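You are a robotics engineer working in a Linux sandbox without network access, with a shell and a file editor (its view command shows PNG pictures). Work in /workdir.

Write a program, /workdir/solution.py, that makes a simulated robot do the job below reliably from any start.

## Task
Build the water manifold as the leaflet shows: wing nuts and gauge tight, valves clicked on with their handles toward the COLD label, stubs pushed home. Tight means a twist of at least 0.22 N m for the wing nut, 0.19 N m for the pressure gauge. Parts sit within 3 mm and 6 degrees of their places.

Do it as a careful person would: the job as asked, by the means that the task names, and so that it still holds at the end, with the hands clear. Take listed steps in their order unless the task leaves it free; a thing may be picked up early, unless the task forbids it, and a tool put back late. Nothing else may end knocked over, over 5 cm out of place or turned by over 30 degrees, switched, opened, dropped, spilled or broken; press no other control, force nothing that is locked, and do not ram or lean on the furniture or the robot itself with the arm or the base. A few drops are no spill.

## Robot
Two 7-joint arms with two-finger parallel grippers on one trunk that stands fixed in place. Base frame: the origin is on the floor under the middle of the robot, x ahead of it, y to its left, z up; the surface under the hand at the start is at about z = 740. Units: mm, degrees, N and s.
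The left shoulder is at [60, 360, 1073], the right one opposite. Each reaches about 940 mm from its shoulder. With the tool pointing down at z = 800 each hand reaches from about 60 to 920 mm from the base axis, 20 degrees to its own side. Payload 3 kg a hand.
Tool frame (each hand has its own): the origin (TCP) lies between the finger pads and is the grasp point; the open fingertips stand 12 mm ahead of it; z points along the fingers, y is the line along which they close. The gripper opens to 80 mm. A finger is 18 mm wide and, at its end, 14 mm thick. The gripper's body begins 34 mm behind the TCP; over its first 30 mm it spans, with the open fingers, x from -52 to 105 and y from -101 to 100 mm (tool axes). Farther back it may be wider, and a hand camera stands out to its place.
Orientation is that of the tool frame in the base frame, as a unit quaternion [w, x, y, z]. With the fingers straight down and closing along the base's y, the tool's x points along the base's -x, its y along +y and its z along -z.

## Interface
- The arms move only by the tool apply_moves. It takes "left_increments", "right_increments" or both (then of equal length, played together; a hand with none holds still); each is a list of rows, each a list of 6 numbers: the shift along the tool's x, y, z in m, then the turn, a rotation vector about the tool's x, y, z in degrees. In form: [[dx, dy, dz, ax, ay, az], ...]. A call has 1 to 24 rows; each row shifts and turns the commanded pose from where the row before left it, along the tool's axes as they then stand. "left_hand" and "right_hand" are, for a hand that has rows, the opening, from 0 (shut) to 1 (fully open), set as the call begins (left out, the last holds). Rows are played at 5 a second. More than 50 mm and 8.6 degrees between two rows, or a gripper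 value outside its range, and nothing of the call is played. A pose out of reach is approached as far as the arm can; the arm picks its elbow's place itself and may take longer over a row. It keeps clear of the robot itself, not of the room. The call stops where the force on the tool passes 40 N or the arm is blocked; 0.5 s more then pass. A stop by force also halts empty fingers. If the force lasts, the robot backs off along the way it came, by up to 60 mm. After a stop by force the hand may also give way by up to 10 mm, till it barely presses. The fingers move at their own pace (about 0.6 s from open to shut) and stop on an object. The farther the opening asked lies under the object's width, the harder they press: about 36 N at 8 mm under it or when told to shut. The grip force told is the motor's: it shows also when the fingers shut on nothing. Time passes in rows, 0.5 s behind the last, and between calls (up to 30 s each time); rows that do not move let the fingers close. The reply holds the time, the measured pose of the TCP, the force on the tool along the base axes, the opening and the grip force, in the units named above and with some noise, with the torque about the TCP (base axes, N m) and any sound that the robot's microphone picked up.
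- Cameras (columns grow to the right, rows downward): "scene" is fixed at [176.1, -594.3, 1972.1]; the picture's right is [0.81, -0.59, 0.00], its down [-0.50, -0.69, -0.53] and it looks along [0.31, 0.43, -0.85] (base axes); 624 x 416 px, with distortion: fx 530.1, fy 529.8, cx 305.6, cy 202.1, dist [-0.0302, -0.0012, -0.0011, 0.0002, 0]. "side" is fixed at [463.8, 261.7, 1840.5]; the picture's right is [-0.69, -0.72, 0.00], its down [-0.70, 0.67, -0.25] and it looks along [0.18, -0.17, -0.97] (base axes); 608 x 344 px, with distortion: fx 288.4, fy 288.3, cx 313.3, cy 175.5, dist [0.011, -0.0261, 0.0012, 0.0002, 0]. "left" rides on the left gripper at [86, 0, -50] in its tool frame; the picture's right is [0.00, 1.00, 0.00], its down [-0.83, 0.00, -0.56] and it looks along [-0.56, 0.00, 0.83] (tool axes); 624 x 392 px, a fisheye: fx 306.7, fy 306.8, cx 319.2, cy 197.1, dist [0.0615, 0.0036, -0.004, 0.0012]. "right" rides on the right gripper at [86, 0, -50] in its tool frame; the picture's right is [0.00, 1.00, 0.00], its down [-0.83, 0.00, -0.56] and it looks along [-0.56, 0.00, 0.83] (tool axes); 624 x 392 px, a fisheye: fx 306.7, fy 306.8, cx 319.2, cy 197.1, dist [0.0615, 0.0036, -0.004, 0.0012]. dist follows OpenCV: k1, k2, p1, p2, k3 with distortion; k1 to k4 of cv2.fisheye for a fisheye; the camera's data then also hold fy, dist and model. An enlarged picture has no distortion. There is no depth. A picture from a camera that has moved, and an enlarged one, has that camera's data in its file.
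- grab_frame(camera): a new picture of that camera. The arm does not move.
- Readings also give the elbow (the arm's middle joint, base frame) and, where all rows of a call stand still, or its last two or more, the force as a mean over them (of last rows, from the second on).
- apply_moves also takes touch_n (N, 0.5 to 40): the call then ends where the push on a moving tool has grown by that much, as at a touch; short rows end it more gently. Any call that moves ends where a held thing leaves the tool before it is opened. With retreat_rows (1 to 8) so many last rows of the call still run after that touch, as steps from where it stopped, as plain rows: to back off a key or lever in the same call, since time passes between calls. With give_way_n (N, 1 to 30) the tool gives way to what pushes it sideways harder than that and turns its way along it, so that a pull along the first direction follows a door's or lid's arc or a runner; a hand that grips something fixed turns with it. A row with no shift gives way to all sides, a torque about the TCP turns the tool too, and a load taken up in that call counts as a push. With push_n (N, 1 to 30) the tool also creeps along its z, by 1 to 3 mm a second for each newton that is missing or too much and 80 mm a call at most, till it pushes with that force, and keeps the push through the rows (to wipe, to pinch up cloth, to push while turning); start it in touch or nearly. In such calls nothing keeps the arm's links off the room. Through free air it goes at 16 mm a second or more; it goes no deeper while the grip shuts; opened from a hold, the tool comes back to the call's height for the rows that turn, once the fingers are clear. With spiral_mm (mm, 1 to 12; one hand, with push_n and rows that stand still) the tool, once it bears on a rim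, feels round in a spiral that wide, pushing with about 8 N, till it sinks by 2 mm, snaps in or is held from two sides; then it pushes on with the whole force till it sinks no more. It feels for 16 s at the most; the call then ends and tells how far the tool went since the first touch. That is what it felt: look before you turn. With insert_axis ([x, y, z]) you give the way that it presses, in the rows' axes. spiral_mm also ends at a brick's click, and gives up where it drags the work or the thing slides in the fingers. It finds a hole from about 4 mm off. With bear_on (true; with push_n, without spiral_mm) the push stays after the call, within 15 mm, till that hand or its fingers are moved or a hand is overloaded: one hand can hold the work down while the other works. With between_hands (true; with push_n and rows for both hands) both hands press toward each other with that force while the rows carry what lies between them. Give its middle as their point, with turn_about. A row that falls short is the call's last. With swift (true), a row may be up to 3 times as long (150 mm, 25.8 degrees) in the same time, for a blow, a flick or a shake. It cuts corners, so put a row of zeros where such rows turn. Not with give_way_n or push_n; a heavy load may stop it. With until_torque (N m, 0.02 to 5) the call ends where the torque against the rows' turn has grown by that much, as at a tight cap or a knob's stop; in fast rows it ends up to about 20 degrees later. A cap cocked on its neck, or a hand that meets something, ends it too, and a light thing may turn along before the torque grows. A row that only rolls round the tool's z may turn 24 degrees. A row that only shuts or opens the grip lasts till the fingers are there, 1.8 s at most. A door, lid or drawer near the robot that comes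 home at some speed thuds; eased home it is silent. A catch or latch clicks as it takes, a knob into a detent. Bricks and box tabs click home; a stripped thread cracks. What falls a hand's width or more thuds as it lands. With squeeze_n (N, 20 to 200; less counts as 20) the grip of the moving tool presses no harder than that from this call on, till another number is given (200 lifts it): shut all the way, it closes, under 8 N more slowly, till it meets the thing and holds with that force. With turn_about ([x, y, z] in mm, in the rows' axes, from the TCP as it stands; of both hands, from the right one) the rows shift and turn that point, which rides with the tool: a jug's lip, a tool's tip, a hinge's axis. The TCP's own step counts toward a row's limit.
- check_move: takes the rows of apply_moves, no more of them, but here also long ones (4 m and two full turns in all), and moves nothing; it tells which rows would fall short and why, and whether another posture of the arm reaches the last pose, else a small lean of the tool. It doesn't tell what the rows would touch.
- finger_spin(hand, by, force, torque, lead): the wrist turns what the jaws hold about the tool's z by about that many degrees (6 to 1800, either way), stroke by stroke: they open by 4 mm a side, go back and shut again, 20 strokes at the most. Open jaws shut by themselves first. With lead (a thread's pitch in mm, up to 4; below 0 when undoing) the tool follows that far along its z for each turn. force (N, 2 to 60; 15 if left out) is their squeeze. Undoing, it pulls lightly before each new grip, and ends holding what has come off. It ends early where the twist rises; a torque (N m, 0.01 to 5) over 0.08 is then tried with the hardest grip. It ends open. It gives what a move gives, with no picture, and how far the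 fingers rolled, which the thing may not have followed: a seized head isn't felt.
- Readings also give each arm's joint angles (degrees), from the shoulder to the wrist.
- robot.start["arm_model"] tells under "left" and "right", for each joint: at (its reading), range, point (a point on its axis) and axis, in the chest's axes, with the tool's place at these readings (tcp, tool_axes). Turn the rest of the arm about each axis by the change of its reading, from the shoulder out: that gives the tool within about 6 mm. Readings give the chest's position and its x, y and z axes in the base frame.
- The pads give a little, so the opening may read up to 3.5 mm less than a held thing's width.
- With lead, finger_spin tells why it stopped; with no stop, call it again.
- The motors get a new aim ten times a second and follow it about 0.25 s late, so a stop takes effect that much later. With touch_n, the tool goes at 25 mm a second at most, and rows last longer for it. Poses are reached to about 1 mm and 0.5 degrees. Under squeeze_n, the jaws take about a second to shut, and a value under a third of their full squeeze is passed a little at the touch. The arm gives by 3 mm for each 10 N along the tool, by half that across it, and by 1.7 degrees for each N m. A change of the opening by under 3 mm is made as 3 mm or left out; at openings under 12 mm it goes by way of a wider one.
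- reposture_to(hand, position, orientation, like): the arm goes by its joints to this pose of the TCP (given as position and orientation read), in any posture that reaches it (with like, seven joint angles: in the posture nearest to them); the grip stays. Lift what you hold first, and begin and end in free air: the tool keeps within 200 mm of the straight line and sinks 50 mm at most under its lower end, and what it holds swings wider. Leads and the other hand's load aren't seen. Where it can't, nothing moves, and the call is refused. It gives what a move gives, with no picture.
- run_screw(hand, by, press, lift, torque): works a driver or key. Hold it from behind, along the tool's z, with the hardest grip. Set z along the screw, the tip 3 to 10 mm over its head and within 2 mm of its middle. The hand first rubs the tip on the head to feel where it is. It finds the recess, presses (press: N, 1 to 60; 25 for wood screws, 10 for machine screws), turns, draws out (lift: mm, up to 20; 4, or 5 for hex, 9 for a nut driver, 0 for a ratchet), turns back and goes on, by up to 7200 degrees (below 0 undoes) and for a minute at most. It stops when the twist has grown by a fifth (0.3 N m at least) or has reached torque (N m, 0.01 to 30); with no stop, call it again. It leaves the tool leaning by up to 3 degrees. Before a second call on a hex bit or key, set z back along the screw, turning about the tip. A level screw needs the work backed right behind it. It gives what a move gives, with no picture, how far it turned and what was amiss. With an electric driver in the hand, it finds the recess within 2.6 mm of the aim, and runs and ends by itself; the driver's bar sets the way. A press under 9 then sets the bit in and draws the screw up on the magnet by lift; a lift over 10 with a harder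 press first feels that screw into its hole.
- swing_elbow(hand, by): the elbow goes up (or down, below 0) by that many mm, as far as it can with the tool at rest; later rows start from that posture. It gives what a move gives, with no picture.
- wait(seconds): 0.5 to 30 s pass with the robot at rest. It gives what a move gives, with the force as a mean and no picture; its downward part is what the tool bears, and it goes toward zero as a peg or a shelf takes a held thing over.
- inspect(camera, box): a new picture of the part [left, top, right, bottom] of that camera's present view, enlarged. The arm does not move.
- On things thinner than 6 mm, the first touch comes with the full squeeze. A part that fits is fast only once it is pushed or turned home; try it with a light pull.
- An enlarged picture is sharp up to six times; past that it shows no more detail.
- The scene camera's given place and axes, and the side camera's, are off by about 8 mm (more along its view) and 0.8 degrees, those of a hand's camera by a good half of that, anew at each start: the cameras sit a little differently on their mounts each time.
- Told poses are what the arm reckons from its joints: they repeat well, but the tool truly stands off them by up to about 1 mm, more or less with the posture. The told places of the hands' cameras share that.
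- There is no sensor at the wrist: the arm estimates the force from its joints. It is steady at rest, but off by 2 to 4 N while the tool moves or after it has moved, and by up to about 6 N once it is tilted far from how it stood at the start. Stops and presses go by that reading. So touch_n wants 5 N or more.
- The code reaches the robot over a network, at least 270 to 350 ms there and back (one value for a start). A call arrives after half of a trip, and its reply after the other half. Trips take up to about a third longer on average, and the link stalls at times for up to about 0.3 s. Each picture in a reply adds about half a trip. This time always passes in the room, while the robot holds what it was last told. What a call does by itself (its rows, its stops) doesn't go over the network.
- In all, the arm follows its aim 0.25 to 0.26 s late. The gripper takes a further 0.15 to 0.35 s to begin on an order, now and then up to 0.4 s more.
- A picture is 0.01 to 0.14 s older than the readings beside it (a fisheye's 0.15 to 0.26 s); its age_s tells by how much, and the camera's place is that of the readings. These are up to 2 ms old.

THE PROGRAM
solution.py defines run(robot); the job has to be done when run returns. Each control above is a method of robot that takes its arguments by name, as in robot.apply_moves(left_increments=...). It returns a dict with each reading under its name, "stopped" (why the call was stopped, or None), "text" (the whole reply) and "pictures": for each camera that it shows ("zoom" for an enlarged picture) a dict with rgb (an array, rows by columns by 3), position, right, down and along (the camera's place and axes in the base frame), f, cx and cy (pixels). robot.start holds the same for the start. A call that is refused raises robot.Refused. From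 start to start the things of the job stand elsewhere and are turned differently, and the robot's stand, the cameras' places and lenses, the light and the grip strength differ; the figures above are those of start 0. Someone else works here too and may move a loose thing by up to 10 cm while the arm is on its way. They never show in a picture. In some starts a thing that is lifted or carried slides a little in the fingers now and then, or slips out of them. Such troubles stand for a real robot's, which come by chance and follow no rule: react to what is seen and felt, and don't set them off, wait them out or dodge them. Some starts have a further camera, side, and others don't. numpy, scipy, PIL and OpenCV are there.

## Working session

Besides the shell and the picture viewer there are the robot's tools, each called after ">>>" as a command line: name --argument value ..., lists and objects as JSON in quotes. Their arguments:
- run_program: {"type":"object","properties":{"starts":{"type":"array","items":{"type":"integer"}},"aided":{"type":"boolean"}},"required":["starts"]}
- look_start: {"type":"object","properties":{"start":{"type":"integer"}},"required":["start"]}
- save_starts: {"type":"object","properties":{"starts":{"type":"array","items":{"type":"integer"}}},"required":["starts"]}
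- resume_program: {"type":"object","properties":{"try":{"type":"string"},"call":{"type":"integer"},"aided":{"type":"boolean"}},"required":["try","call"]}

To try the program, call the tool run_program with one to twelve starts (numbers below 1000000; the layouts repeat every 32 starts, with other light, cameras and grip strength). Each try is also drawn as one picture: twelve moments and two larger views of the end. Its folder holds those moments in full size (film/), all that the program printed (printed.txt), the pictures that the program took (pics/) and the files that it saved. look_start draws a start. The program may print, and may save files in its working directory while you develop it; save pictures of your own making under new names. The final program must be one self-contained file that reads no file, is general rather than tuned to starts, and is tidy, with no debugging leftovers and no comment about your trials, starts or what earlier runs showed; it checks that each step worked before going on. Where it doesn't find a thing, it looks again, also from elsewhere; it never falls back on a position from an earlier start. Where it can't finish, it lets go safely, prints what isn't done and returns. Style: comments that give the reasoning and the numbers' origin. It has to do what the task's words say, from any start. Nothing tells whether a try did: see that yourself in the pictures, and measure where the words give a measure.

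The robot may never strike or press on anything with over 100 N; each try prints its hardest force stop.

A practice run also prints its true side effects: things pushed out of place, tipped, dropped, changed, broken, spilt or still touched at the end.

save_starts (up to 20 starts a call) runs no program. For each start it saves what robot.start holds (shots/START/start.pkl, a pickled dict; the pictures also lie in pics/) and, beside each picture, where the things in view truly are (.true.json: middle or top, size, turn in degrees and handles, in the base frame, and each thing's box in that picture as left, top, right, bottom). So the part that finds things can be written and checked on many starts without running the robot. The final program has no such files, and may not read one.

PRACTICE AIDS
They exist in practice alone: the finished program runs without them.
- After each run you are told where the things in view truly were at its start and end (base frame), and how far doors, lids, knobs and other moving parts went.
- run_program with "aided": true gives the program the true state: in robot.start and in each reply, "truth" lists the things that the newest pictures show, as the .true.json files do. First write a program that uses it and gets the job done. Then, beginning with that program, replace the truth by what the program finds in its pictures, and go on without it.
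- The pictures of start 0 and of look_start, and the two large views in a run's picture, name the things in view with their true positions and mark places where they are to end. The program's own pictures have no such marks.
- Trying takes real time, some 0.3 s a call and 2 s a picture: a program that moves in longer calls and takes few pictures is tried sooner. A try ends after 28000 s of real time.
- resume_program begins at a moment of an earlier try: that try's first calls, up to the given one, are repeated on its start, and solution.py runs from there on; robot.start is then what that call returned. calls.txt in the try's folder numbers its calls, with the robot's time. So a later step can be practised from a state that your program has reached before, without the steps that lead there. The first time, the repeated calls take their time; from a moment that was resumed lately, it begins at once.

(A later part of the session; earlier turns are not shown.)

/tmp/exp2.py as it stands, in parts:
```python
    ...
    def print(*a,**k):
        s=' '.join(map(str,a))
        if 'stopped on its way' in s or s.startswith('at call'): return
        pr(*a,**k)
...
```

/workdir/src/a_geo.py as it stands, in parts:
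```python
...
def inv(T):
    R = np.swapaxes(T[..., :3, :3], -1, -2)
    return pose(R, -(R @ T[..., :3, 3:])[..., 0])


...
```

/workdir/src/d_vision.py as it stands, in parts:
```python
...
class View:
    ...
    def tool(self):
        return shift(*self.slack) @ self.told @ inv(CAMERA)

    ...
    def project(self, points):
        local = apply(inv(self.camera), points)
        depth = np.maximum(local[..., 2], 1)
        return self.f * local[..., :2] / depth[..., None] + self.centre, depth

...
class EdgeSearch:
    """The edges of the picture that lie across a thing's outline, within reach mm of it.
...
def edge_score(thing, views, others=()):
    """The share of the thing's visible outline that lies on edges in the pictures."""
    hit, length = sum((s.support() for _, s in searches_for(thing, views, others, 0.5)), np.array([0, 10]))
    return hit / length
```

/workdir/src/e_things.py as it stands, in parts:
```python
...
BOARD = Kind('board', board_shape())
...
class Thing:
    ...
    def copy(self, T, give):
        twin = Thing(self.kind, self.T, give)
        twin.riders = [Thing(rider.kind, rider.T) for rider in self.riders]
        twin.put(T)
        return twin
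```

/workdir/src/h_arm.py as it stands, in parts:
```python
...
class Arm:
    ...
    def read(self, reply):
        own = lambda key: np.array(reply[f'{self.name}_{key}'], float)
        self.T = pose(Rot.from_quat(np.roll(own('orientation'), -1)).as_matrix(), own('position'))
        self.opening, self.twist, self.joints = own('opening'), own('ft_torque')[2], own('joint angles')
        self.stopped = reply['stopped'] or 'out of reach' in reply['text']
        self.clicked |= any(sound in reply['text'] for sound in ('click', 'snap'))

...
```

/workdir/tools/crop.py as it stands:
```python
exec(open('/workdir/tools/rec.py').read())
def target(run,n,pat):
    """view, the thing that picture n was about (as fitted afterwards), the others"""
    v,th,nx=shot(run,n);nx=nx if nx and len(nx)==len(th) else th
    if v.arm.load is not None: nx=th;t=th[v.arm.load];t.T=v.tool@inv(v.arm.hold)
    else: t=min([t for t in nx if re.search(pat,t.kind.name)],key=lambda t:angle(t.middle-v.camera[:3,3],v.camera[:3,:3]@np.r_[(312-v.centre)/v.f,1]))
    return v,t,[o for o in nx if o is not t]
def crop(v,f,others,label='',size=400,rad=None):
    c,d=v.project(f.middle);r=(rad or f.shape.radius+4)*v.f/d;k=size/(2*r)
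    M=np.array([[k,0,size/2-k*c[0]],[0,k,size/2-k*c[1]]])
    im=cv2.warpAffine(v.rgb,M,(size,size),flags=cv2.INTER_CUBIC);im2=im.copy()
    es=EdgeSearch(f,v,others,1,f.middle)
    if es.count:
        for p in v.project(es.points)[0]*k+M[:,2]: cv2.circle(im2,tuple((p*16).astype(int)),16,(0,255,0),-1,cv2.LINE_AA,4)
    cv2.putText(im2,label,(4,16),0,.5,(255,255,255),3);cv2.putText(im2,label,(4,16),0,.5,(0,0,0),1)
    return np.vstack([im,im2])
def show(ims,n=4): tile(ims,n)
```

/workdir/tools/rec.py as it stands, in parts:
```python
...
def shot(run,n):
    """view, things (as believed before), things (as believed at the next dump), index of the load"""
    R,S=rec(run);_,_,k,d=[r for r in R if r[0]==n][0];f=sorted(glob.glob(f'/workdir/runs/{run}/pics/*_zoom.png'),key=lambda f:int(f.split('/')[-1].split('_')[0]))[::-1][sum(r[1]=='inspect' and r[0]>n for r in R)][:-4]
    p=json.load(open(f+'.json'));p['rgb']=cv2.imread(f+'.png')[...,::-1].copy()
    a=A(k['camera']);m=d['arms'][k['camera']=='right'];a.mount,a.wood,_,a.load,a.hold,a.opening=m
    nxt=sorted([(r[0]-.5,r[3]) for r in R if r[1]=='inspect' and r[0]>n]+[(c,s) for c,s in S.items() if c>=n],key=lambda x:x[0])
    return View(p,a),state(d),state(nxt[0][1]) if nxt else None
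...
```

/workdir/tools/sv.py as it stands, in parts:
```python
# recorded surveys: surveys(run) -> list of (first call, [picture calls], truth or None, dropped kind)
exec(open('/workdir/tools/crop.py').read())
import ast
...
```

```bash
cd /workdir && f(){ sed -n "$2" runs/$1/log.txt | sed -E 's/(right|left) joints allow a turn about the tool.s z of: \[[^]]*\]//' | cut -c1-${3:-200}; }; f 039_start187 '62,88p'; echo ......; f 039_start187 '880,945p' 330 | grep -v "  fit "; echo .....; f 039_start213 '118,144p'
```

```text
#27 cpu 1.1 t 87.4 r n6 d45 a0 {'touch_n': 8, 'hand': 0.28} p [742.1 -52.5 783. ] F [ 3.  -1.6  1. ] Mz -0.03 o 22.3 q [16, 58, 12, 72, -13, 50, -147] 
#28 cpu 0.0 t 88.8 r n1 d0 a0 {'hand': 0.0} p [742.2 -52.7 783. ] F [ 3.3 -2.   1. ] Mz -0.04 o 12.2 q [16, 58, 12, 72, -13, 50, -147] 
== carry @28 t 89  right cold manifold at [741.6 -39.1 762. ] lean 0/0 to [ 491.7 -132.2  764.3] cold manifold cost 4.5
#29 cpu 0.0 t 92.3 r n12 d347 a6  p [ 493.7 -157.2  877.9] F [ 3.7 -0.4 -2.5] Mz -0.06 o 12.2 q [6, 8, 19, 142, -5, 30, -155] 
#30 cpu 0.0 pic right [89, 4, 477, 392]
== see_load @30 t 92 right 
      fit cold manifold (3, 2) q 0.65 e 0.00 [-0.2 -0.   0.1 -0.2  0.1 -0.2]
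      fit cold manifold (6, 3) q 0.65 e 0.00 [-0.2  0.   0.1 -0.2  0.2 -0.2]
      fit cold manifold (6, 3) q 0.13 e 0.00 [-0.7  0.4 -1.7 -0.2 -0.3 -0.2]
== insert @30 t 92 right cold manifold at [ 492.3 -143.5  856.9] lean 0/0 to [ 491.7 -132.2  764.3] cold manifold cost 4.5
== line_up @30 t 92 right cold manifold
#31 cpu 0.4 pic right [125, 3, 513, 391]
== see_load @31 t 92 right 
      fit cold manifold (3, 2) q 0.62 e 0.00 [ 0.1 -0.   0.1  0.1 -0.  -0.2]
      fit cold manifold (6, 3) q 0.62 e 0.00 [ 0.1  0.   0.1  0.1 -0.  -0.2]
      fit cold manifold (6, 3) q 0.17 e 0.00 [-0.9  0.4 -2.2 -0.4 -0.4  0.4]
      fit board (6, 3) q 0.46 e 0.61 [-0.5 -0.3  1.2  0.5 -0.3 -0.2]
#32 cpu 0.5 t 97.5 r n4 d54 a1 {'touch_n': 8} p [ 493.4 -158.   826.1] F [ 1.5 -2.5 -3.9] Mz 0.01 o 12.2 q [7, 16, 16, 142, -11, 23, -152] 
== line_up @32 t 98 right cold manifold
#33 cpu 0.0 pic right [77, 4, 465, 392]
== see_load @33 t 98 right 
      fit cold manifold (3, 2) q 0.64 e 0.00 [ 0.1  0.   0.  -0.2  0.1  0.2]
      fit cold manifold (6, 3) q 0.64 e 0.00 [ 0.   0.   0.  -0.2  0.1  0.2]
      fit cold manifold (6, 3) q 0.16 e 0.00 [-1.4  0.3 -2.2  0.3  1.5 -0.4]
      fit board (3,) q 0.21 e 0.34 [-1.3  2.  -0.7  0.1 -0.   0.1]
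!! SETBACK the board is not where it was
== free_hand @33 t 98 left
......
#428 cpu 0.9 t 1009.3 l n3 d32 a1 {'touch_n': 8} p [486.8 -59.2 861.5] F [-0.7  0.7 -1.4] Mz -0.07 o 23.6 q [31, 28, 13, 113, -6, 45, 22] 
== line_up @428 t 1009 left cold valve 1
#429 cpu 0.0 pic left [173, 103, 462, 392]
== see_load @429 t 1009 left 
#430 cpu 0.6 t 1013.3 l n13 d24 a1 {'touch_n': 8} p [487.  -58.8 848.6] F [ 0.3  1.6 -5.4] Mz 0.06 o 23.6 q [31, 29, 13, 112, -6, 44, 22]  stopped in row 10 (left hand): the force on the tool changed by as much as was asked; the commanded pose now lies on the row's line, as far along as the tool got
== push @430 t 1013 left 
#431 cpu 0.0 t 1015.6 l n6 d10 a0 {'touch_n': 13.0} p [487.7 -59.4 846.3] F [-1.5  2.7 -0.6] Mz -0.02 o 23.6 q [32, 30, 13, 112, -6, 44, 22]  stopped in row 6 (left hand): the force on the tool changed by as much as was asked; the commanded pose now lies on the row's line, as far along as the tool got
#432 cpu 0.0 t 1018.2 l n11 d21 a0 {'touch_n': 26} p [488.  -59.9 841.3] F [-0.1 -0.4 -1.3] Mz 0.06 o 23.6 q [32, 30, 13, 112, -7, 43, 23]  heard: snap stopped in row 9 (left hand): the force on the tool changed by as much as was asked; the commanded pose now lies on the row's line, as far along as the tool got
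#433 cpu 0.0 t 1019.6 l n1 d0 a0 {'hand': 0.42} p [486.5 -59.6 841.1] F [-1.5  1.9 -0.8] Mz -0.17 o 33.7 q [32, 30, 13, 112, -6, 44, 22] 
#434 cpu 0.0 t 1021.5 l n5 d46 a0  p [486.9 -59.5 887.2] F [-1.2  0.7 -0.1] Mz -0.19 o 33.7 q [31, 25, 14, 112, -5, 48, 22] 
== see_seated @434 t 1022 left cold valve 1 
#435 cpu 0.0 pic left [165, 58, 467, 359]
== advance @435 t 1022 
== pick @435 t 1022  left red valve at [681.4 -71.  752.5] lean 17/17 to [ 407.9 -324.5  753.9] bench cost 13.3
#436 cpu 3.6 t 1030.0 l n17 d249 a124 {'hand': 1.0} p [700.1 -53.8 829.7] F [-2.1  1.2 -1. ] Mz -0.14 o 79.9 q [22, 55, 18, 74, -40, 52, -90] 
== see_loose @436 t 1030 left 
#437 cpu 0.0 pic left [222, 168, 432, 378]
#438 cpu 1.1 t 1036.9 l n7 d71 a0 {'touch_n': 8, 'hand': 0.42} p [700.5 -55.8 760.1] F [-1.1  1.   0.8] Mz -0.06 o 33.8 q [24, 63, 16, 70, -42, 47, -88] 
#439 cpu 0.0 t 1038.3 l n1 d0 a0 {'hand': 0.0} p [700.5 -55.8 760.3] F [-1.   1.   0.9] Mz -0.05 o 22.3 q [24, 63, 16, 70, -42, 48, -88] 
== carry @439 t 1038  left red valve at [682.  -72.8 751.6] lean 17/17 to [ 407.9 -324.5  753.9] bench cost 12.0
#440 cpu 0.0 t 1042.6 l n17 d526 a32  p [ 405.1 -325.   835. ] F [-1.8  1.4  0.2] Mz -0.13 o 22.3 q [48, 56, 26, 73, -47, 54, -90] 
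#441 cpu 0.0 pic left [199, 123, 467, 392]
== see_load @441 t 1043 left 
== set_down @441 t 1043 left red valve at [ 380.6 -329.9  826.7] lean 17/17 to [ 407.9 -324.5  753.9] bench cost 12.0
#442 cpu 0.1 t 1048.0 l n7 d78 a1 {'touch_n': 8} p [ 404.9 -325.5  760.1] F [-1.4  2.   2.9] Mz 0.07 o 22.3 q [50, 65, 23, 69, -48, 49, -88] 
#443 cpu 0.0 t 1049.7 l n1 d0 a0 {'hand': 0.42} p [ 404.9 -325.5  760.1] F [-1.   0.7 -0.5] Mz 0.09 o 34.4 q [50, 65, 23, 69, -48, 49, -88] 
#444 cpu 0.0 t 1051.6 l n5 d72 a0  p [ 404.7 -325.1  829.8] F [ 0.6  0.1 -0.1] Mz -0.04 o 34.4 q [48, 57, 26, 73, -46, 53, -89] 
== advance @444 t 1052 
== pick @444 t 1052  left red valve at [ 380.  -330.   751.2] lean 52/40 to [691.3  19.4 740.2] bench cost 8.2
#445 cpu 1.2 t 1055.0 l n6 d49 a35 {'hand': 1.0} p [ 355.5 -325.2  830. ] F [-2.9  2.7 -0.9] Mz -0.15 o 79.6 q [70, 52, 8, 82, -74, 58, -56] 
== see_loose @445 t 1055 left 
#446 cpu 0.0 pic left [223, 168, 431, 376]
#447 cpu 0.7 t 1059.7 l n7 d73 a0 {'touch_n': 8, 'hand': 0.42} p [ 355.2 -325.6  792.1] F [-2.2  1.4  0.2] Mz -0.02 o 34.0 q [70, 57, 7, 80, -76, 57, -54] left hand out of reach, approached as far as the arm can: row 4 (row 4: the arm would meet the other arm; short by 29.0 mm and 0.0 degrees) 
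!! SETBACK the fingers met something at the red valve
== free_hand @447 t 1060 left
.....
== advance @61 t 176 
== pick @61 t 176  right hot manifold at [889.1 -36.9 761.2] lean 35/35 to [536.9 -30.9 765. ] hot manifold cost 15.2
#62 cpu 0.4 t 180.4 r n14 d330 a100 {'hand': 1.0} p [892.3 -75.5 830. ] F [-0.3  0.9 -0.1] Mz -0.02 o 80.0 q [13, 72, 11, 50, -37, 27, -143] 
== see_loose @62 t 180 right 
#63 cpu 0.0 pic right [52, 4, 440, 392]
      fit hot manifold (10, 5) q 0.47 e 0.00 [-2.1 -0.8 -0.9  0.6 10.4 -0.1]
      fit hot manifold (6, 3) q 0.40 e 0.00 [  2.7  -1.6   4.   -3.9 -11.3   1.8]
      fit hot manifold (6, 3) q 0.17 e 0.00 [ 4.7 -0.1  3.2  0.1 -3.8 -0.1]
      fit hot manifold (6, 3) q 0.09 e 0.00 [  2.4   1.   -1.5 -11.   -7.1   4.6]
      fit hot manifold (6, 3) q 0.41 e 0.00 [-1.3  1.3  0.8  0.1  0.1 -1.4]
      fit hot manifold (6, 3) q 0.50 e 0.00 [ 1.5 -0.3  0.8  0.2  0.1  0.1]
      fit hot manifold (6, 3) q 0.50 e 0.00 [-0.6 -1.1  0.8  0.2  0.1 -0. ]
#64 cpu 0.9 t 185.8 r n6 d45 a1 {'touch_n': 8, 'hand': 0.28} p [892.6 -76.  786.2] F [-1.   0.6 -1.1] Mz 0.06 o 22.6 q [14, 80, 12, 42, -36, 27, -144] 
#65 cpu 0.0 t 187.2 r n1 d0 a0 {'hand': 0.0} p [892.5 -75.9 784.8] F [-1.   0.7 -0.3] Mz 0.02 o 12.2 q [14, 81, 12, 42, -36, 27, -144] 
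== carry @65 t 187  right hot manifold at [888.6 -37.9 761.8] lean 35/35 to [536.9 -30.9 765. ] hot manifold cost 13.9
#66 cpu 0.0 t 192.9 r n24 d273 a173  p [709.7 -46.9 902.8] F [-0.8 -0.5 -5.1] Mz -0.09 o 12.2 q [15, 34, 11, 104, 26, 22, -20] 
#67 cpu 0.0 t 196.7 r n15 d184 a114  p [587.  -27.7 881.8] F [-0.8 -0.3 -5.9] Mz 0.00 o 12.3 q [22, 25, 6, 117, 55, 36, 68] 
#68 cpu 0.0 pic right [31, 4, 419, 392]
== see_load @68 t 197 right 
      fit hot manifold (3, 2) q 0.08 e 0.00 [ 0.5 -0.7  0.1 -0.2 -0.3  1. ]
      fit hot manifold (6, 3) q 0.07 e 0.00 [ 1.1 -1.7 -1.7 -2.7 -2.1  0.4]
      fit hot manifold (6, 3) q 0.07 e 0.00 [-0.3  1.4 -2.7 -0.2  5.3 -2.6]
      fit hot manifold (10, 5) q 0.08 e 0.00 [-1.6 -0.7 -2.9  0.7  8.6 -6.3]
      fit hot manifold (10, 5) q 0.08 e 0.00 [ -2.8   8.6  -2.3 -21.3  -5.5   2.3]
      fit hot manifold (10, 5) q 0.14 e 0.00 [ -3.2  -4.5  -2.8 -11.6   6.8  -4.3]
!! SETBACK the hot manifold is not seen in the fingers
== free_hand @68 t 197 left
```

```bash
cd /workdir && cat src/g_kin.py src/h_arm.py src/i_plan.py
```

```text
# ---------------------------------------------------------------------------------------------
# Reach
# ---------------------------------------------------------------------------------------------

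def roll_of(T):
    """The turn about the vertical that, with the least possible lean added, gives a tool's pose."""
    x, y = T[..., :3, 0], T[..., :3, 1]
    return np.degrees(np.arctan2(-x[..., 1] - y[..., 0], y[..., 1] - x[..., 0]))


def lean_of(T):
    return np.degrees(np.arccos(np.clip(-T[..., 2, 2], -1, 1)))


class Reach:
    """What one arm can reach with its elbow up. The measures are taken from the arm's model: two
    links, whose joints' axes are cranked against them, and a wrist behind and beside the TCP."""
    UPPER, FORE, CRANKS, BEHIND, BESIDE = 326.6, 392.8, np.radians([14.6, 12.1]), 207, 88

    def __init__(self, start, hand):
        model = start['arm_model'][hand]
        self.side = 1 if hand == 'left' else -1
        self.shoulder = start['chest position'] + np.array(model['point'][0]) @ start['chest axes']
        self.lo, self.hi = np.transpose(model['range'])
        self.middle = (self.lo[6] + self.hi[6]) / 2

    def stretch(self, tools, rise=0):
        """The least distance from the shoulder to the wrist, with the tool raised by rise mm."""
        gap, z = tools[..., :3, 3] + rise * UP - self.shoulder, tools[..., :3, 2]
        return np.hypot(norm(np.cross(gap, z)) - self.BESIDE, dot(gap, z) - self.BEHIND)

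    def spans(self, tools):
        """Whether the elbow has play both ways at these poses, and where the hand comes from above."""
        low, high = self.stretch(tools), self.stretch(tools, 110)
        return (np.minimum(low, high) > 245) & (low < 712) & (high < 715)

    def middle_roll(self, points):
        """The tool's roll at which the last joint is about in mid-range."""
        return heading(points - self.shoulder) + self.side * self.middle

    def winding(self, tools):
        """How far the tool is rolled from there."""
        return wrap(roll_of(tools) - self.middle_roll(tools[..., :3, 3]))

    def posture(self, tools):
        """The places of elbow and wrist, the wrist's bend and the last joint's angle. The wrist lies
        on that side of the tool from which the forearm comes; a few rounds settle which that is."""
        z = tools[..., :3, 2]
        crosswise = lambda v: v - dot(v, z)[..., None] * z
        root = tools[..., :3, 3] - self.BEHIND * z - self.shoulder
        out = unit(crosswise(root * [1, 1, 0]))
        corner = lambda a, b, d: np.arccos(np.clip((a * a + d * d - b * b) / (2 * a * d), -1, 1))
        for _ in range(5):
            wrist = root - self.BESIDE * out
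            d, level = norm(wrist), unit(wrist * [1, 1, 0])
            toward = lambda slope: np.sin(slope)[..., None] * level + np.cos(slope)[..., None] * UP
            slope = np.arccos(wrist[..., 2] / d)
            forearm = toward(slope + corner(self.FORE, self.UPPER, d) + self.CRANKS[1])
            out = unit(crosswise(forearm) + 0.15 * out)
        elbow = self.UPPER * toward(slope - corner(self.UPPER, self.FORE, d))
        bend = np.degrees(np.arctan2(dot(forearm, out), dot(forearm, z)))
        last = self.side * np.degrees(np.arctan2(-dot(out, tools[..., :3, 1]), -dot(out, tools[..., :3, 0])))
        rough = self.middle + self.side * self.winding(tools)
        # Where the tool leans out past the forearm, the wrist is bent the other way.
        miss = wrap(last - rough)
        return elbow + self.shoulder, wrist + self.shoulder, np.where(np.abs(miss) < 70, bend, -bend), rough + miss

    def headroom(self, tools, elbow, wrist, relief):
        """How far the wrist and the forearm, as a row of balls, stay above the things. The wrist's
        motor stands 80 mm to the inner side; the elbow that the arm picks may swing it by 25 degrees
        round the tool."""
        root = apply(tools, [0, 0, -self.BEHIND])
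        back, inward = unit(wrist - root), self.side * unit(np.cross(wrist - root, tools[..., :3, 2]))
        motors = [root + np.hypot(self.BESIDE, 80) * (np.cos(a) * back + np.sin(a) * inward)
                  for a in np.arctan2(80, self.BESIDE) + np.radians([0, -25, 25])]
        forearm = [start + share * (elbow - start)
                   for start, share in ((motors[0], 0.17), (motors[0], 0.33), (wrist, 0.5), (wrist, 0.7))]
        return relief.balls_above(np.stack([root, (root + wrist) / 2, wrist, *motors, *forearm], -2))

    def strain(self, tools, relief):
        """How awkward the tool poses are, endless where they cannot be had. The arm picks its own
        elbow, so the last joint keeps a reserve; with a straight wrist its angle is anyone's guess."""
        costs, near = np.full(tools.shape[:-2], np.inf), self.spans(tools)
        tools = tools[near]
        elbow, wrist, bend, last = self.posture(tools)
        reserve, stretch = np.minimum(last - self.lo[6], self.hi[6] - last), norm(wrist - self.shoulder)
        room = self.headroom(tools, elbow, wrist, relief)
        cost = (2 * ramp(reserve, 50, 20) ** 2 + 2 * ramp(bend, 25, 5) ** 2 + 2 * ramp(room, 25, 0) ** 2
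                + 3 * ramp(stretch, 660, 712) ** 2 + 3 * ramp(stretch, 340, 260) ** 2)
        # The trunk stands about the base's axis.
        able = (room > 3) & (norm(wrist[..., :2]) > 230) & (reserve > 20) & (bend > 5) & (stretch < 712)
        costs[near] = np.where(able, cost, np.inf)
        return costs


# ---------------------------------------------------------------------------------------------
# One arm, its gripper and its camera
# ---------------------------------------------------------------------------------------------

def finger_corners(opening):
    """Both fingers as boxes in the tool frame: the tip and the thicker root."""
    h = opening / 2
    return [corners * [1, side, 1] for side in (1, -1)
            for corners in (box(9, (h, h + 14), (-5, 12)), box(10.5, (h + 1, h + 26), (-34, -5)))]


def rolls(degrees, stride=22.5, sink=0):
    """Rows that turn the tool about its own z, while it goes on along it by sink mm."""
    n = int(np.ceil(abs(degrees) / stride))
    return [[0, 0, sink / n / 1000, 0, 0, degrees / n] for _ in range(n)]


class Arm:
    PARKED = [-10, -23, -18, 145, -8, 58, -23]      # the joints at the parking place, with the elbow up

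    def __init__(self, robot, name):
        self.robot, self.name = robot, name
        self.reach = Reach(robot.start, name)
        self.lens = robot.start['pictures'][name]
        self.mount, self.wood = np.eye(4), None     # its camera's true place, and how it sees the bench
        self.park = shift(420, 560 * self.reach.side, 1050) @ DOWN
        self.load = self.hold = None                # the thing it holds, and the tool's pose in that thing
        self.clicked = False
        self.read(robot.start)
        self.aim = self.T                           # the commanded pose, from which rows start

    def read(self, reply):
        own = lambda key: np.array(reply[f'{self.name}_{key}'], float)
        self.T = pose(Rot.from_quat(np.roll(own('orientation'), -1)).as_matrix(), own('position'))
        self.opening, self.twist, self.joints = own('opening'), own('ft_torque')[2], own('joint angles')
        self.stopped = reply['stopped'] or 'out of reach' in reply['text']
        self.clicked |= any(sound in reply['text'] for sound in ('click', 'snap'))

    def rows(self, path, stride=45, start=None):
        """Rows through the poses of path; a pose given twice makes a pause."""
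        rows, T = [], self.aim if start is None else start
        for goal in path:
            step = offset(T, goal)
            n = int(np.ceil(max(norm(step[:3]) / stride, np.degrees(norm(step[3:])) / 8.4, 1)))
            poses = nudge(T, np.arange(n + 1)[:, None] / n * step)
            local = offset(np.eye(4), inv(poses[:-1]) @ poses[1:])
            rows += np.c_[local[:, :3] / 1000, np.degrees(local[:, 3:])].tolist()
            T = goal
        return rows

    def play(self, rows, opening=None, **options):
        """Plays the rows; False if they were cut short."""
        if opening is not None:
            options[f'{self.name}_hand'] = float(np.clip(opening / 80, 0, 1))
        for i in range(0, len(rows), 24):
            self.read(self.robot.apply_moves(**{f'{self.name}_increments': rows[i:i + 24]}, **options))
            for row in np.array(rows[i:i + 24]):
                self.aim = self.aim @ nudge(np.eye(4), np.r_[1000 * row[:3], np.radians(row[3:])])
            if self.stopped or 'push_n' in options:
                self.aim = self.T
            if self.stopped:
                return False
        return True

    def move(self, *path, stride=45, **options):
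        return self.play(self.rows(path, stride), **options)

    def rest(self, rows=1, **options):
        return self.play([[0.0] * 6] * rows, **options)

    def descend(self, goal, gentle, touch=8, **options):
        """Lines up over goal and comes straight down to it, unless it touches something. The last
        gentle mm go at 10 mm/s, so that the late stop adds only a few newtons."""
        height = self.aim[2, 3] - goal[2, 3]
        over, near = shift(z=height) @ goal, shift(z=min(height, gentle)) @ goal
        rows = self.rows([self.aim] * ('opening' in options) + [over, near]) + self.rows([goal], 2, near)
        return self.play(rows, touch_n=touch, **options)

    def unwind(self):
        """At the parking place: undoes the sideways drift that the elbow gathers over many moves."""
        if np.abs(self.joints - self.PARKED).max() > 12:
            orientation = np.roll(Rot.from_matrix(self.park[:3, :3]).as_quat(), 1)
            with contextlib.suppress(self.robot.Refused):
                self.read(self.robot.reposture_to(hand=self.name, position=self.park[:3, 3].tolist(),
                                                  orientation=orientation.tolist(), like=self.PARKED))
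                self.aim = self.T

    def way(self, A, B):
        """The cost of travel between poses, about a third of the seconds that it takes."""
        roll = np.abs(self.reach.winding(B) - self.reach.winding(A))
        return norm(B[..., :3, 3] - A[..., :3, 3]) / 700 + roll / 130

    def line(self, A, B):
        """Poses from A to B. Roll and lean change evenly as seen from the shoulder, so that the
        joints stay between their values at the ends; the line bends only to keep off the shoulder."""
        ends = np.array([A, B])
        facing = lambda points: turn('z', self.reach.middle_roll(points))
        outward = lambda points: (points - self.reach.shoulder) * [1, 1, 0]
        own = inv(facing(ends[:, :3, 3])) @ ends
        values = np.c_[ends[:, :3, 3], offset(turn('z', roll_of(own)) @ DOWN, own)[:, 3:], roll_of(own)]
        nearest = min(480, *norm(outward(ends[:, :3, 3])))
        for n in range(1, 80):
            p, lean, roll = np.split(np.linspace(*values, n + 1), [3, 6], 1)
            p = p + unit(outward(p)) * np.maximum(nearest - norm(outward(p)), 0)[:, None]
            poses = pose(p=p) @ facing(p) @ nudge(turn('z', roll[:, 0]) @ DOWN, np.c_[0 * p, lean])
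            steps = offset(poses[:-1], poses[1:])
            if norm(steps[:, :3]).max() < 38 and np.degrees(norm(steps[:, 3:])).max() < 8.3:
                break
        return poses

    def picture(self, point=None, radius=1000):
        """An enlarged picture of a ball in the room, or else of all that the camera sees."""
        size = np.array(self.lens['rgb'].shape[1::-1])
        local = UP if point is None else apply(inv(self.T @ CAMERA), point)
        # In a fisheye, pixels go with angles. Below 52 px the enlargement shows nothing more.
        middle = unit(local[:2]) * np.radians(angle(local, UP)) * self.lens['f']
        half = np.clip(np.arctan(radius / norm(local)) * self.lens['f'], 52, size[1] / 2 - 2)
        middle = np.clip(middle + [self.lens['cx'], self.lens['cy']], half, size - half)
        frame = np.r_[middle - half, middle + half].astype(int).tolist()
        view = View(self.robot.inspect(camera=self.name, box=frame)['pictures']['zoom'], self)
        # The pose that comes with a picture is steadier than the readings.
        self.aim = view.tool
        return view


# ---------------------------------------------------------------------------------------------
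# Room to move. The hand comes to everything from straight above, so a map of heights is enough.
# ---------------------------------------------------------------------------------------------

def lattice(corners, spacing):
    """Points on the faces of a box."""
    low, high = corners.min(0), corners.max(0)
    axes = [np.linspace(a, b, int(np.ceil((b - a) / spacing)) + 1) for a, b in zip(low, high)]
    points = np.array(list(itertools.product(*axes)))
    return points[((points == low) | (points == high)).any(1)]


@functools.cache
def finger_points(opening):
    return np.vstack([lattice(corners, 5 if corners[:, 2].max() > 0 else 10)
                      for corners in finger_corners(opening)])


# The gripper's body, its plug, its camera with the stalk, and the last link, as the pictures show them.
BODY = np.vstack([lattice(box(20, 102, (-64, -34)), 15), lattice(box(31, 102, (-100, -64)), 26),
                  lattice(box((-52, -30), 16, (-83, -48)), 20), lattice(box((80, 106), 14, (-78, -49)), 15),
                  lattice(box((30, 80), 10, (-100, -70)), 25), lathe((48, -112), (50, -150), sides=12)])
BODY_CORNERS = np.vstack([lattice(box(20, 102, (-34, -34)), 52), box(31, 102, (-100, -100))[::2],
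                          [[106, 0, -49], [-52, 0, -48]]])


class Relief:
    """The height of things over the bench on a 2 mm grid."""
    STEP, LOW, SIZE = 2, np.array([150, -850]), np.array([600, 848])

    def __init__(self, things, under=None):
        heights = np.full(self.SIZE, TABLE, np.float32) if under is None else under.grown[0].copy()
        for thing in things:
            for hull in thing.shape.hulls:
                self._raise(heights, hull, thing.T)
        self.grown = {0: heights}

    def _raise(self, heights, hull, T):
        corners = apply(T, hull.points)
        (i, j), (k, m) = self.cells(corners.min(0)), self.cells(corners.max(0)) + 1
        x, y = np.meshgrid(np.arange(i, k), np.arange(j, m), indexing='ij')
        planes = np.unique(hull.equations.round(4), axis=0) @ inv(T)
        # Along each vertical, the piece lies under all its upper faces and over all its lower ones.
        room = -(np.stack([x, y], -1) * self.STEP + self.LOW) @ planes[:, :2].T - planes[:, 3] + 0.3
        bound = room / np.where(np.abs(planes[:, 2]) < 1e-4, 1e-4, planes[:, 2])
        upper = planes[:, 2] > -1e-4
        top, bottom = bound[..., upper].min(-1), bound[..., ~upper].max(-1)
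        heights[i:k, j:m] = np.maximum(heights[i:k, j:m], np.where(top >= bottom, top, 0))

    def cells(self, points):
        return np.clip((points[..., :2] - self.LOW) / self.STEP, 0, self.SIZE - 1).round().astype(int)
< truncated lines 274-335 >
... lean, (leans / 35) ** 2, np.inf))
        return holds.charged(crowding(shift(z=-slip) @ T @ holds.tools, holds.openings, Relief([Thing(kind, T)])))


def finger_room(tools, openings, relief, margin=2):
    room = np.zeros(len(tools))
    for opening in np.unique(openings):
        chosen = np.broadcast_to(openings == opening, room.shape)
        room[chosen] = relief.above(apply(tools[chosen], finger_points(opening)), margin)
    return room


def crowding(tools, openings, relief):
    """The cost of poses for the lack of room about them; endless where the hand would touch."""
    body = apply(tools, BODY)
    fits = (finger_room(tools, openings, relief) > 0.9) & (relief.above(body, 6) > 3)
    return np.where(fits, 2 * ramp(relief.above(body, 16), 20, 0), np.inf)


def holds_on(thing, around, slews=(0,)):
    """The holds that a thing offers where it lies, among the things of the relief around, with the
    fingers askew by these angles."""
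    kind, relief = thing.kind, Relief([thing], around)
    picks, lies, values = [np.zeros((0, 4, 4))], [np.zeros((0, 4, 4))], []
    for pinch, slew in itertools.product(kind.pinches, slews):
        frame = thing.T @ pinch.frame
        upright = abs(frame[2, 2]) > 0.97
        swings = shift(*frame[:3, 3]) @ turn('z', [slew / 2, slew]) @ shift(*-frame[:3, 3])
        if slew and (not pinch.aligns or upright and pinch.sides is ROUND
                     or around.above(apply(swings @ thing.T, thing.shape.skin[:200]), 0).min() < -4):
            continue
        if pinch.sides is ROUND and not upright:
            frame = frame @ turn('z', heading(frame[2, :3]))        # so that one way to close is level
        frames = swings[1] @ frame @ turn('z', pinch.sides)
        poses = (frames[np.abs(frames[:, 2, 1]) < 0.45, None] @ turn('y', range(0, 360, 5))).reshape(-1, 4, 4)
        poses = poses[lean_of(poses) < MOST_LEAN]
        # Askew, the 18 mm wide fingers have to open further.
        opening = min((pinch.opening + 18 * abs(np.sin(np.radians(slew)))) / np.cos(np.radians(slew)), 80)
        picks.append(poses)
        lies.append(np.broadcast_to(swings[1] @ thing.T, poses.shape))
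        values += [(pinch.width, opening, pinch.cost + abs(slew) / 25)] * len(poses)
    picks, lies, (widths, openings, costs) = np.vstack(picks), np.vstack(lies), np.reshape(values, (-1, 3)).T
    # To clear what lies below, the hand may stay higher as long as the pads still cover the pinch.
    lift = np.maximum(2 - finger_room(picks, openings, relief), 0)
    covered = (lift * np.abs(picks[:, 2, 0]) < 6.5) & (lift * -picks[:, 2, 2] < 9)
    picks = shift(z=lift) @ picks
    holds = Holds(picks, inv(lies) @ picks, widths, openings, costs + lift / 6)[covered]
    # An upright hand is liked best, with level jaws and with room beside the fingers.
    awkward = (lean_of(holds.picks) / 40) ** 2 + 8 * np.abs(holds.picks[:, 2, 1])
    holds = holds.charged(crowding(holds.picks, holds.openings, relief) + awkward
                          + (finger_room(holds.picks, holds.openings, around, 6) < 0))
    if kind.round:
        holds.tools = turn('z', 90 - heading(holds.tools[:, :3, 1])) @ holds.tools
    k, swap = np.indices((len(holds), len(kind.swaps))).reshape(2, -1)
    holds = holds[k]
    holds.tools = kind.swaps[swap] @ holds.tools
    return holds


def rough_holds(thing, around):
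    """Holds that will do to shift a thing: the open fingers shut on whatever they get of it,
    or, less surely, the shut ones lean and bear on its middle with an edge."""
    leaning = lambda lean, x, z: shift(*thing.middle) @ turn('z', ROUND) @ turn('y', lean) @ DOWN @ shift(x, 0, z)
    picks, costs, openings = [], [], (70, 45, 25)
    for opening in openings:
        tools = np.vstack([leaning(lean, x, 0) for lean in range(-45, 46, 5) for x in (0, -7, 7, -14, 14)])
        # As low as the fingers can go, and still shut without catching anything else.
        room = np.min([finger_room(tools, narrower, around) for narrower in range(opening, 0, -20)], 0)
        tools = shift(z=2.5 - np.minimum(room, 15)) @ tools
        caught = (np.abs(apply(inv(tools) @ thing.T, thing.shape.skin[:200])) < [7, opening / 2, 9]).all(2).sum(1)
        picks.append(tools)
        costs.append(np.where(caught > 4, 4 - 4 * caught / (caught.max() + 1) + (70 - opening) / 25, np.inf)
                     + crowding(tools, opening, Relief([thing], around)))
    shut = np.vstack([leaning(lean, 9 * np.sign(lean), -12) for lean in (25, -25, 12, -12, 40, -40)])
    picks.append(shift(z=-finger_room(shut, 0, Relief([thing]), 0)) @ shut)
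    costs.append(6 + np.abs(lean_of(shut) - 25) / 10 + crowding(shift(z=2) @ picks[-1], 0, around))
    openings, picks = np.repeat([*openings, 0], [len(tools) for tools in picks]), np.vstack(picks)
    return Holds(picks, inv(thing.T) @ picks, openings, openings, np.concatenate(costs)).charged(0)


@functools.cache
def bare_holds(kind, rest):
    return holds_on(Thing(kind, HOME @ kind.rests[rest]), Relief([])).unique()


class Move:
    """One arm takes a thing at the pose pick, and brings it to end: into its seat, or else onto
    the bench, where it may roll."""

    def __init__(self, arm, thing, hold, end, seat, roll, cost):
        self.arm, self.thing, self.end, self.seat, self.roll, self.cost = arm, thing, end, seat, roll, cost
        self.pick, self.hold, self.width, self.opening = hold.picks, hold.tools, hold.widths, hold.openings


class Planner:
    """Plans for one thing, with all else staying as it is. Where no single move seats it, it is set
    down and taken anew; what each pose on the bench is worth is worked out backward from the seat."""
    PAIRS = 20000       # of a hold and a pose, the most that are weighed at a time
    # How often it is set down, and how far askew the fingers may come at first; the surest way first.
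    WAYS = [(0, [0]), (1, [0]), (2, [0]), (1, [25, -25, 50, -50]), (2, [25, -25, 50, -50])]

    def __init__(self, scene, arms, thing, seat=None):
        self.scene, self.arms, self.thing, self.kind, self.seat = scene, arms, thing, thing.kind, seat
        self.around = Relief(scene.without(thing))
        self.goal = scene.board.T @ seat.place if seat else thing.T
        self.worth = functools.cache(self._worth)

    def plan(self, ways=WAYS, step=np.eye(4)):
        """The first move of the best plan, in the first of these ways that will do; if asked, for
        the thing after a step along the bench."""
        for stops, slews in ways:
            holds, moves = holds_on(Thing(self.kind, step @ self.thing.T), self.around, slews), []
            holds = holds.charged(self.scene.distrust(holds.picks))
            for arm in self.arms:
                own = holds.charged(arm.reach.strain(holds.picks, self.around) + arm.way(arm.aim, holds.picks))
                moves += self.moves(arm, own.unique(), stops) if len(own) else []
            if moves:
                return min(moves, key=lambda move: move.cost)

    def go_on(self, arm):
        """The same for the thing as the arm already holds it. With no seat, it is just put aside."""
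        holds = Holds(arm.aim[None], arm.hold[None], *np.full((3, 1), arm.opening + PLAY))
        for stops in range(3):
            moves = self.moves(arm, holds, stops)
            if moves:
                return min(moves, key=lambda move: move.cost)

    def rough(self):
        """For each arm, its best rough holds."""
        holds, relief = rough_holds(self.thing, self.around), Relief([self.thing], self.around)
        holds = holds.charged(self.scene.distrust(holds.picks))
        return [(arm, holds.charged(arm.reach.strain(holds.picks, relief))[:60]) for arm in self.arms]

    def drag(self):
        """Where the thing cannot be taken as it lies: an arm, its pose and opening for drawing the
        thing along the bench, and a short step after which it can be taken."""
        thing = self.thing
        outline = apply(thing.T, thing.shape.skin[:150])
        # The ways that lead toward the middle of the bench come first.
        ways = sorted(turn('z', range(0, 360, 20))[:, :3, 0], key=lambda way: way @ (thing.middle - HOME[:3, 3]))
        for length, way in itertools.product((60, 100, 30), ways):
            path, step = outline + np.linspace(10, length + 8, 12)[:, None, None] * way, shift(*length * way)
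            if self.around.height(path, 2).max() > TABLE or not self.scene.bench(*path[-1].T[:2], 20).all():
                continue
            able = []
            for arm, holds in self.rough:
                ends = [shift(*share * length * way + UP) @ holds.picks for share in (0.33, 0.67, 1)]
                holds = holds.charged(np.max([arm.reach.strain(tools, self.around)
                                              + crowding(tools, holds.openings, self.around) for tools in ends], 0))
                able += [(holds.costs[0], arm, holds[0])] if len(holds) else []
            if able and self.plan(step=step):
                _, arm, hold = min(able, key=lambda option: option[0])
                return arm, thing, hold.picks, hold.openings, step

    def lift(self):
        """The same with no step, for lifting it out anyhow, so that it comes to lie otherwise."""
        able = [(arm, hold) for arm, holds in self.rough for hold in holds[holds.openings > 0][:1]]
        if able:
            arm, hold = min(able, key=lambda option: option[1].costs)
            return arm, self.thing, hold.picks, hold.openings, None

    def moves(self, arm, holds, stops):
        """The best move to each way of putting the thing down, after a closer look at the room."""
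        moves, seat = [], None if stops else self.seat
        for put, able, ends, costs in self.onward(arm, holds, stops):
            costs = costs + able.costs + arm.way(able.picks, ends[:, None] @ able.tools)
            e, k = np.unravel_index(np.argsort(costs, None)[:min(200, np.isfinite(costs).sum())], costs.shape)
            costs = costs[e, k] + crowding(ends[e] @ able.tools[k], able.openings[k], self.around)
            moves += [Move(arm, self.thing, able[k[i]], ends[e[i]], seat, put.roll, costs[i])
                      for i in np.argsort(costs)[:1] if np.isfinite(costs[i])]
        return moves

    def onward(self, arm, holds, stops):
        """Each way in which the held thing can be put down next, with the holds that allow it, the
        thing's poses there, and for each pair of these the cost from there to the end."""
        if not stops:
            return [(self.kind.puts[0], *self.into_seat(arm, holds))] if self.seat else []
        return [(put, *self.onto_bench(arm, holds, put, self.worth(put.rest, stops - 1))) for put in self.kind.puts]

    def into_seat(self, arm, holds):
        seat, ends = self.seat, self.goal @ turn('z', self.seat.turns)
        holds = holds.fitting(self.kind, self.goal, seat.lean, seat.slip)[:self.PAIRS // 4 // len(ends)]
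        tools = ends[:, None] @ holds.tools
        costs = arm.reach.strain(tools, self.around) + seat.blindness(self.scene.board, tools)
        able = np.isfinite(costs)
        tools, openings = tools[able], np.broadcast_to(holds.openings, able.shape)[able]
        # The camera has to see the place where the part goes in.
        mouth = apply(self.goal, [0, 0, seat.depth + 4])
        eyes = apply(shift(z=seat.depth + 10) @ tools, CAMERA[:3, 3])
        sight = mouth + np.linspace(0.25, 1, 20)[:, None] * (eyes[:, None] - mouth)
        costs[able] += (crowding(shift(z=-seat.slip) @ tools, openings, self.around)
                        + (finger_room(tools, openings, self.around, 6) < 0) + 2 * (self.around.above(sight, 6) < 0))
        return holds, ends, costs

    def onto_bench(self, arm, holds, put, worth):
        ends, able = self.places[0] @ HOME @ put.T, np.isfinite(worth)
        skin = self.kind.shape.skin[:80]
        able[able] = self.around.height(apply(ends[able], np.vstack([skin, apply(put.roll, skin)])), 30).max(1) <= TABLE
        holds = holds[:len(holds) * able.any()].fitting(self.kind, HOME @ put.T, put.lean)
        holds = holds[:self.PAIRS // max(able.sum(), 1)]
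        return holds, ends[able], put.cost + worth[able, None] + self.effort(arm, ends[able, None] @ holds.tools)

    def effort(self, arm, tools):
        """The arm's strain, with a rough look at the room for its hand."""
        costs = arm.reach.strain(tools, self.around)
        able = np.isfinite(costs)
        costs[able] += np.where(self.around.above(apply(tools[able], BODY_CORNERS), 26) > 0, 0, np.inf)
        return costs

    def taking(self, arm, holds):
        """For each of the places, the cost of the best of these holds on a thing that lies there."""
        places = self.places[0]
        costs = holds.costs + self.effort(arm, places[:, :, None] @ holds.picks)
        best = holds[costs.argmin(2).ravel()]
        room = crowding(places.reshape(-1, 4, 4) @ best.picks, best.openings, self.around)
        return costs.min(2) + room.reshape(places.shape[:2])

    def _worth(self, rest, stops):
        """For each of the places, the least cost of seating the thing from there."""
        detours = self.places[1]
        if not self.seat:
            return detours
        worth = np.full(detours.shape, np.inf)
        for arm in self.arms:
            for _, holds, _, costs in self.onward(arm, bare_holds(self.kind, rest), stops):
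                holds = holds.charged(costs.min(0, initial=np.inf))[:self.PAIRS // max(detours.size, 1)]
                if len(holds):
                    worth = np.minimum(worth, self.taking(arm, holds))
        if self.kind.round and abs(self.kind.rests[rest][2, 2]) > 0.99:
            worth[:] = worth.min(1, keepdims=True)
        return worth + detours

    def places(self):
        """Steps from HOME to bare places well apart from each other, in all turns; and what it costs
        to go by them."""
        points = np.array(list(itertools.product(range(380, 800, 15), range(-600, 601, 15), [TABLE])), float)
        points = points[self.scene.bench(*points.T[:2], 80) & (self.around.height(points, 50) <= TABLE)]
        # A roomy place is preferred, and one from which the thing has not had to be moved before.
        detour = ((norm((points - self.goal[:3, 3])[:, :2]) + norm((points - self.thing.middle)[:, :2])) / 500
                  + (self.around.height(points, 70) > TABLE)
                  + sum(2 * (norm((points - place)[:, :2]) < 40) for place in self.thing.places))
        spots, left = [], detour.copy()
        while len(spots) < 12 and np.isfinite(left).any():
            spots.append(left.argmin())
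            left[norm(points - points[spots[-1]]) < 60 + 5 * len(spots)] = np.inf
        places = pose(p=points[spots])[:, None] @ turn('z', range(0, 360, 20)) @ inv(HOME)
        return places, np.broadcast_to(detour[spots, None], places.shape[:2])
```

```bash
cd /workdir && cat > /tmp/v1.py <<'EOF'
exec(open('/workdir/tools/crop.py').read())
ims=[]
v,th,nx=shot('039_start187',33);b=[t for t in th if t.kind is BOARD][0];t=th[v.arm.load];t.T=v.tool@inv(v.arm.hold)
o=[x for x in th if x is not b]
def dr(v,f,o):
    im=v.rgb.copy();es=EdgeSearch(f,v,o,1,f.middle)
    for p in v.project(es.points)[0]: cv2.circle(im,tuple((p*16).astype(int)),16,(0,255,0),-1,cv2.LINE_AA,4)
    return im
print('edge',edge_score(b,[v],o));ims.append(dr(v,b,o))
v,th,nx=shot('039_start213',68);t=th[v.arm.load];t.T=v.tool@inv(v.arm.hold)
ims.append(dr(v,t,[x for x in th if x is not t]))
show(ims,2)
EOF
python3 /tmp/v1.py; grep -h "would meet\|out of reach" runs/03[5-9]*/log.txt | sed -E 's/(right|left) joints allow a turn about the tool.s z of: \[[^]]*\]//' | cut -c1-330; sed -n '144,175p' runs/039_start213/log.txt | grep -v "  fit" | cut -c1-200
```

```text
edge 0.16671709206683066
#447 cpu 0.7 t 1059.7 l n7 d73 a0 {'touch_n': 8, 'hand': 0.42} p [ 355.2 -325.6  792.1] F [-2.2  1.4  0.2] Mz -0.02 o 34.0 q [70, 57, 7, 80, -76, 57, -54] left hand out of reach, approached as far as the arm can: row 4 (row 4: the arm would meet the other arm; short by 29.0 mm and 0.0 degrees) 
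#485 cpu 0.7 t 1144.3 l n7 d78 a0 {'touch_n': 8, 'hand': 0.42} p [ 354.7 -326.5  793.9] F [-0.4  1.9  0.5] Mz 0.08 o 34.6 q [55, 61, 29, 79, -92, 69, -54] left hand out of reach, approached as far as the arm can: row 4 (row 4: the arm would meet the other arm; short by 31.0 mm and 0.0 degrees) 
== free_hand @68 t 197 left
#69 cpu 0.7 t 199.3 l n2 d0 a0  p [ 420.2  559.6 1050.1] F [-0.8  0.2 -0.8] Mz -0.05 o 80.0 q [-11, -23, -18, 145, -8, 58, -23] left joints allow a turn about the tool's z of: [230.0, -150.0]
== free_hand @69 t 199 right
#70 cpu 0.0 t 200.8 r n3 d0 a0  p [587.  -27.5 881.7] F [-0.5 -0.1 -6. ] Mz 0.00 o 12.3 q [22, 25, 6, 117, 55, 36, 68] right joints allow a turn about the tool's z of: [50.0, -350.0]
#71 cpu 0.0 t 202.1 r n2 d2 a0  p [587.  -27.2 883.6] F [ 0.1 -0.1 -6.2] Mz -0.07 o 12.3 q [22, 25, 6, 117, 55, 36, 68] right joints allow a turn about the tool's z of: [50.0, -350.0]
#72 cpu 0.1 t 205.7 r n12 d407 a19  p [ 505.1 -422.3  861.3] F [-0.4 -0.3 -6.2] Mz 0.03 o 12.2 q [-5, 17, -12, 131, 35, 62, 28] right joints allow a turn about the tool's z of: [90.0, -240.0]
#73 cpu 0.0 t 212.1 r n24 d88 a0 {'touch_n': 8} p [ 505.5 -423.1  786.6] F [-0.7 -1.7 -1.9] Mz 0.03 o 12.2 q [-4, 27, -12, 129, 41, 56, 21] right joints allow a turn about the tool's z of: [100.0, -30
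#74 cpu 0.0 t 213.5 r n1 d0 a0 {'hand': 0.28} p [ 505.5 -422.1  786.7] F [ 0.   0.  -1.7] Mz 0.04 o 22.2 q [-4, 27, -12, 129, 41, 56, 21] right joints allow a turn about the tool's z of: [100.0, -300.
#75 cpu 0.0 t 215.2 r n4 d44 a0  p [ 505.  -422.4  830.4] F [-1.  -1.1 -1.7] Mz -0.15 o 22.2 q [-3, 21, -14, 130, 38, 59, 25] right joints allow a turn about the tool's z of: [100.0, -240.0]
== survey @75 t 215
#76 cpu 0.1 t 216.9 r n4 d103 a21 {'hand': 1.0} p [ 461.2 -417.9  923.8] F [ 0.5  0.9 -0.7] Mz 0.03 o 80.0 q [3, -6, -15, 148, 14, 47, 43] right joints allow a turn about the tool's z of: [70.0, -250.
#77 cpu 0.0 pic right [125, 3, 513, 391]
#78 cpu 0.1 t 221.0 r n14 d31 a106 {'hand': 1.0} p [ 455.7 -448.5  923.2] F [-0.2  0.  -0.6] Mz -0.05 o 80.0 q [6, -5, -15, 147, -17, 49, -37] right joints allow a turn about the tool's z of: [150.0, 
#79 cpu 0.0 pic right [125, 3, 513, 391]
#80 cpu 0.1 t 223.9 r n7 d173 a43  p [ 420.8 -559.8 1050.5] F [ 0.3  0.6 -0.6] Mz -0.10 o 80.0 q [-6, -24, -22, 145, -10, 58, -21] right joints allow a turn about the tool's z of: [150.0, -230.0]
#81 cpu 0.0 t 225.7 l n5 d126 a30 {'hand': 1.0} p [ 537.8  529.6 1085.8] F [0.3 0.4 0.1] Mz 0.05 o 80.0 q [-5, 11, -12, 100, -6, 98, -16] left joints allow a turn about the tool's z of: [190.0, -140.0
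#82 cpu 0.0 pic left [125, 3, 513, 391]
#83 cpu 0.1 t 228.5 l n7 d224 a45 {'hand': 1.0} p [ 571.   309.1 1068.8] F [-0.2 -0.2 -0.5] Mz 0.03 o 80.0 q [6, -2, -2, 120, 6, 68, 40] left joints allow a turn about the tool's z of: [240.0, -70.0]
#84 cpu 0.0 pic left [125, 3, 513, 391]
#85 cpu 0.1 t 231.3 l n6 d176 a39 {'hand': 1.0} p [ 722.3  220.6 1078.3] F [ 0.8  0.  -0.3] Mz 0.11 o 80.0 q [9, 34, 3, 66, 1, 93, 12] left joints allow a turn about the tool's z of: [230.0, -110.0]
#86 cpu 0.0 pic left [125, 3, 513, 391]
#87 cpu 0.1 t 234.3 l n8 d239 a44 {'hand': 1.0} p [ 483.6  235.4 1078.9] F [ 0.3  0.1 -0.5] Mz 0.00 o 80.0 q [10, -11, 8, 128, -4, 76, -25] left joints allow a turn about the tool's z of: [180.0, -140
#88 cpu 0.0 pic left [125, 3, 513, 391]
#89 cpu 0.1 t 238.4 l n13 d434 a50 {'hand': 1.0} p [ 764.6  566.2 1081.4] F [2.1 1.4 0.8] Mz 0.20 o 80.0 q [-9, 32, -5, 73, -14, 71, -102] left joints allow a turn about the tool's z of: [110.0, -240.
#90 cpu 0.0 pic left [125, 3, 513, 391]
#91 cpu 0.1 t 242.6 l n14 d345 a95  p [ 420.8  561.  1049.5] F [ 1.   0.1 -1. ] Mz 0.04 o 80.0 q [-17, -22, -12, 145, -5, 57, -25] left joints allow a turn about the tool's z of: [230.0, -190.0]
#92 cpu 0.0 t 245.3 r n5 d126 a30 {'hand': 1.0} p [ 538.3 -529.7 1086.3] F [-0.6 -0.9 -2.4] Mz -0.06 o 80.0 q [0, 11, -17, 100, -6, 98, -17] right joints allow a turn about the tool's z of: [140.0, -1
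#93 cpu 0.0 pic right [125, 3, 513, 391]
#94 cpu 0.1 t 248.2 r n7 d224 a45 {'hand': 1.0} p [ 571.2 -309.  1067.5] F [ 0.   0.3 -2.3] Mz -0.03 o 80.0 q [11, -2, -7, 120, 6, 68, 40] right joints allow a turn about the tool's z of: [70.0, -240.
#95 cpu 0.0 pic right [125, 3, 513, 391]
#96 cpu 0.1 t 250.8 r n6 d176 a39 {'hand': 1.0} p [ 722.1 -219.8 1076.4] F [-0.2  0.2 -1.5] Mz -0.03 o 80.0 q [12, 35, -1, 65, 3, 94, 11] right joints allow a turn about the tool's z of: [110.0, -230.
#97 cpu 0.0 pic right [125, 3, 513, 391]
```

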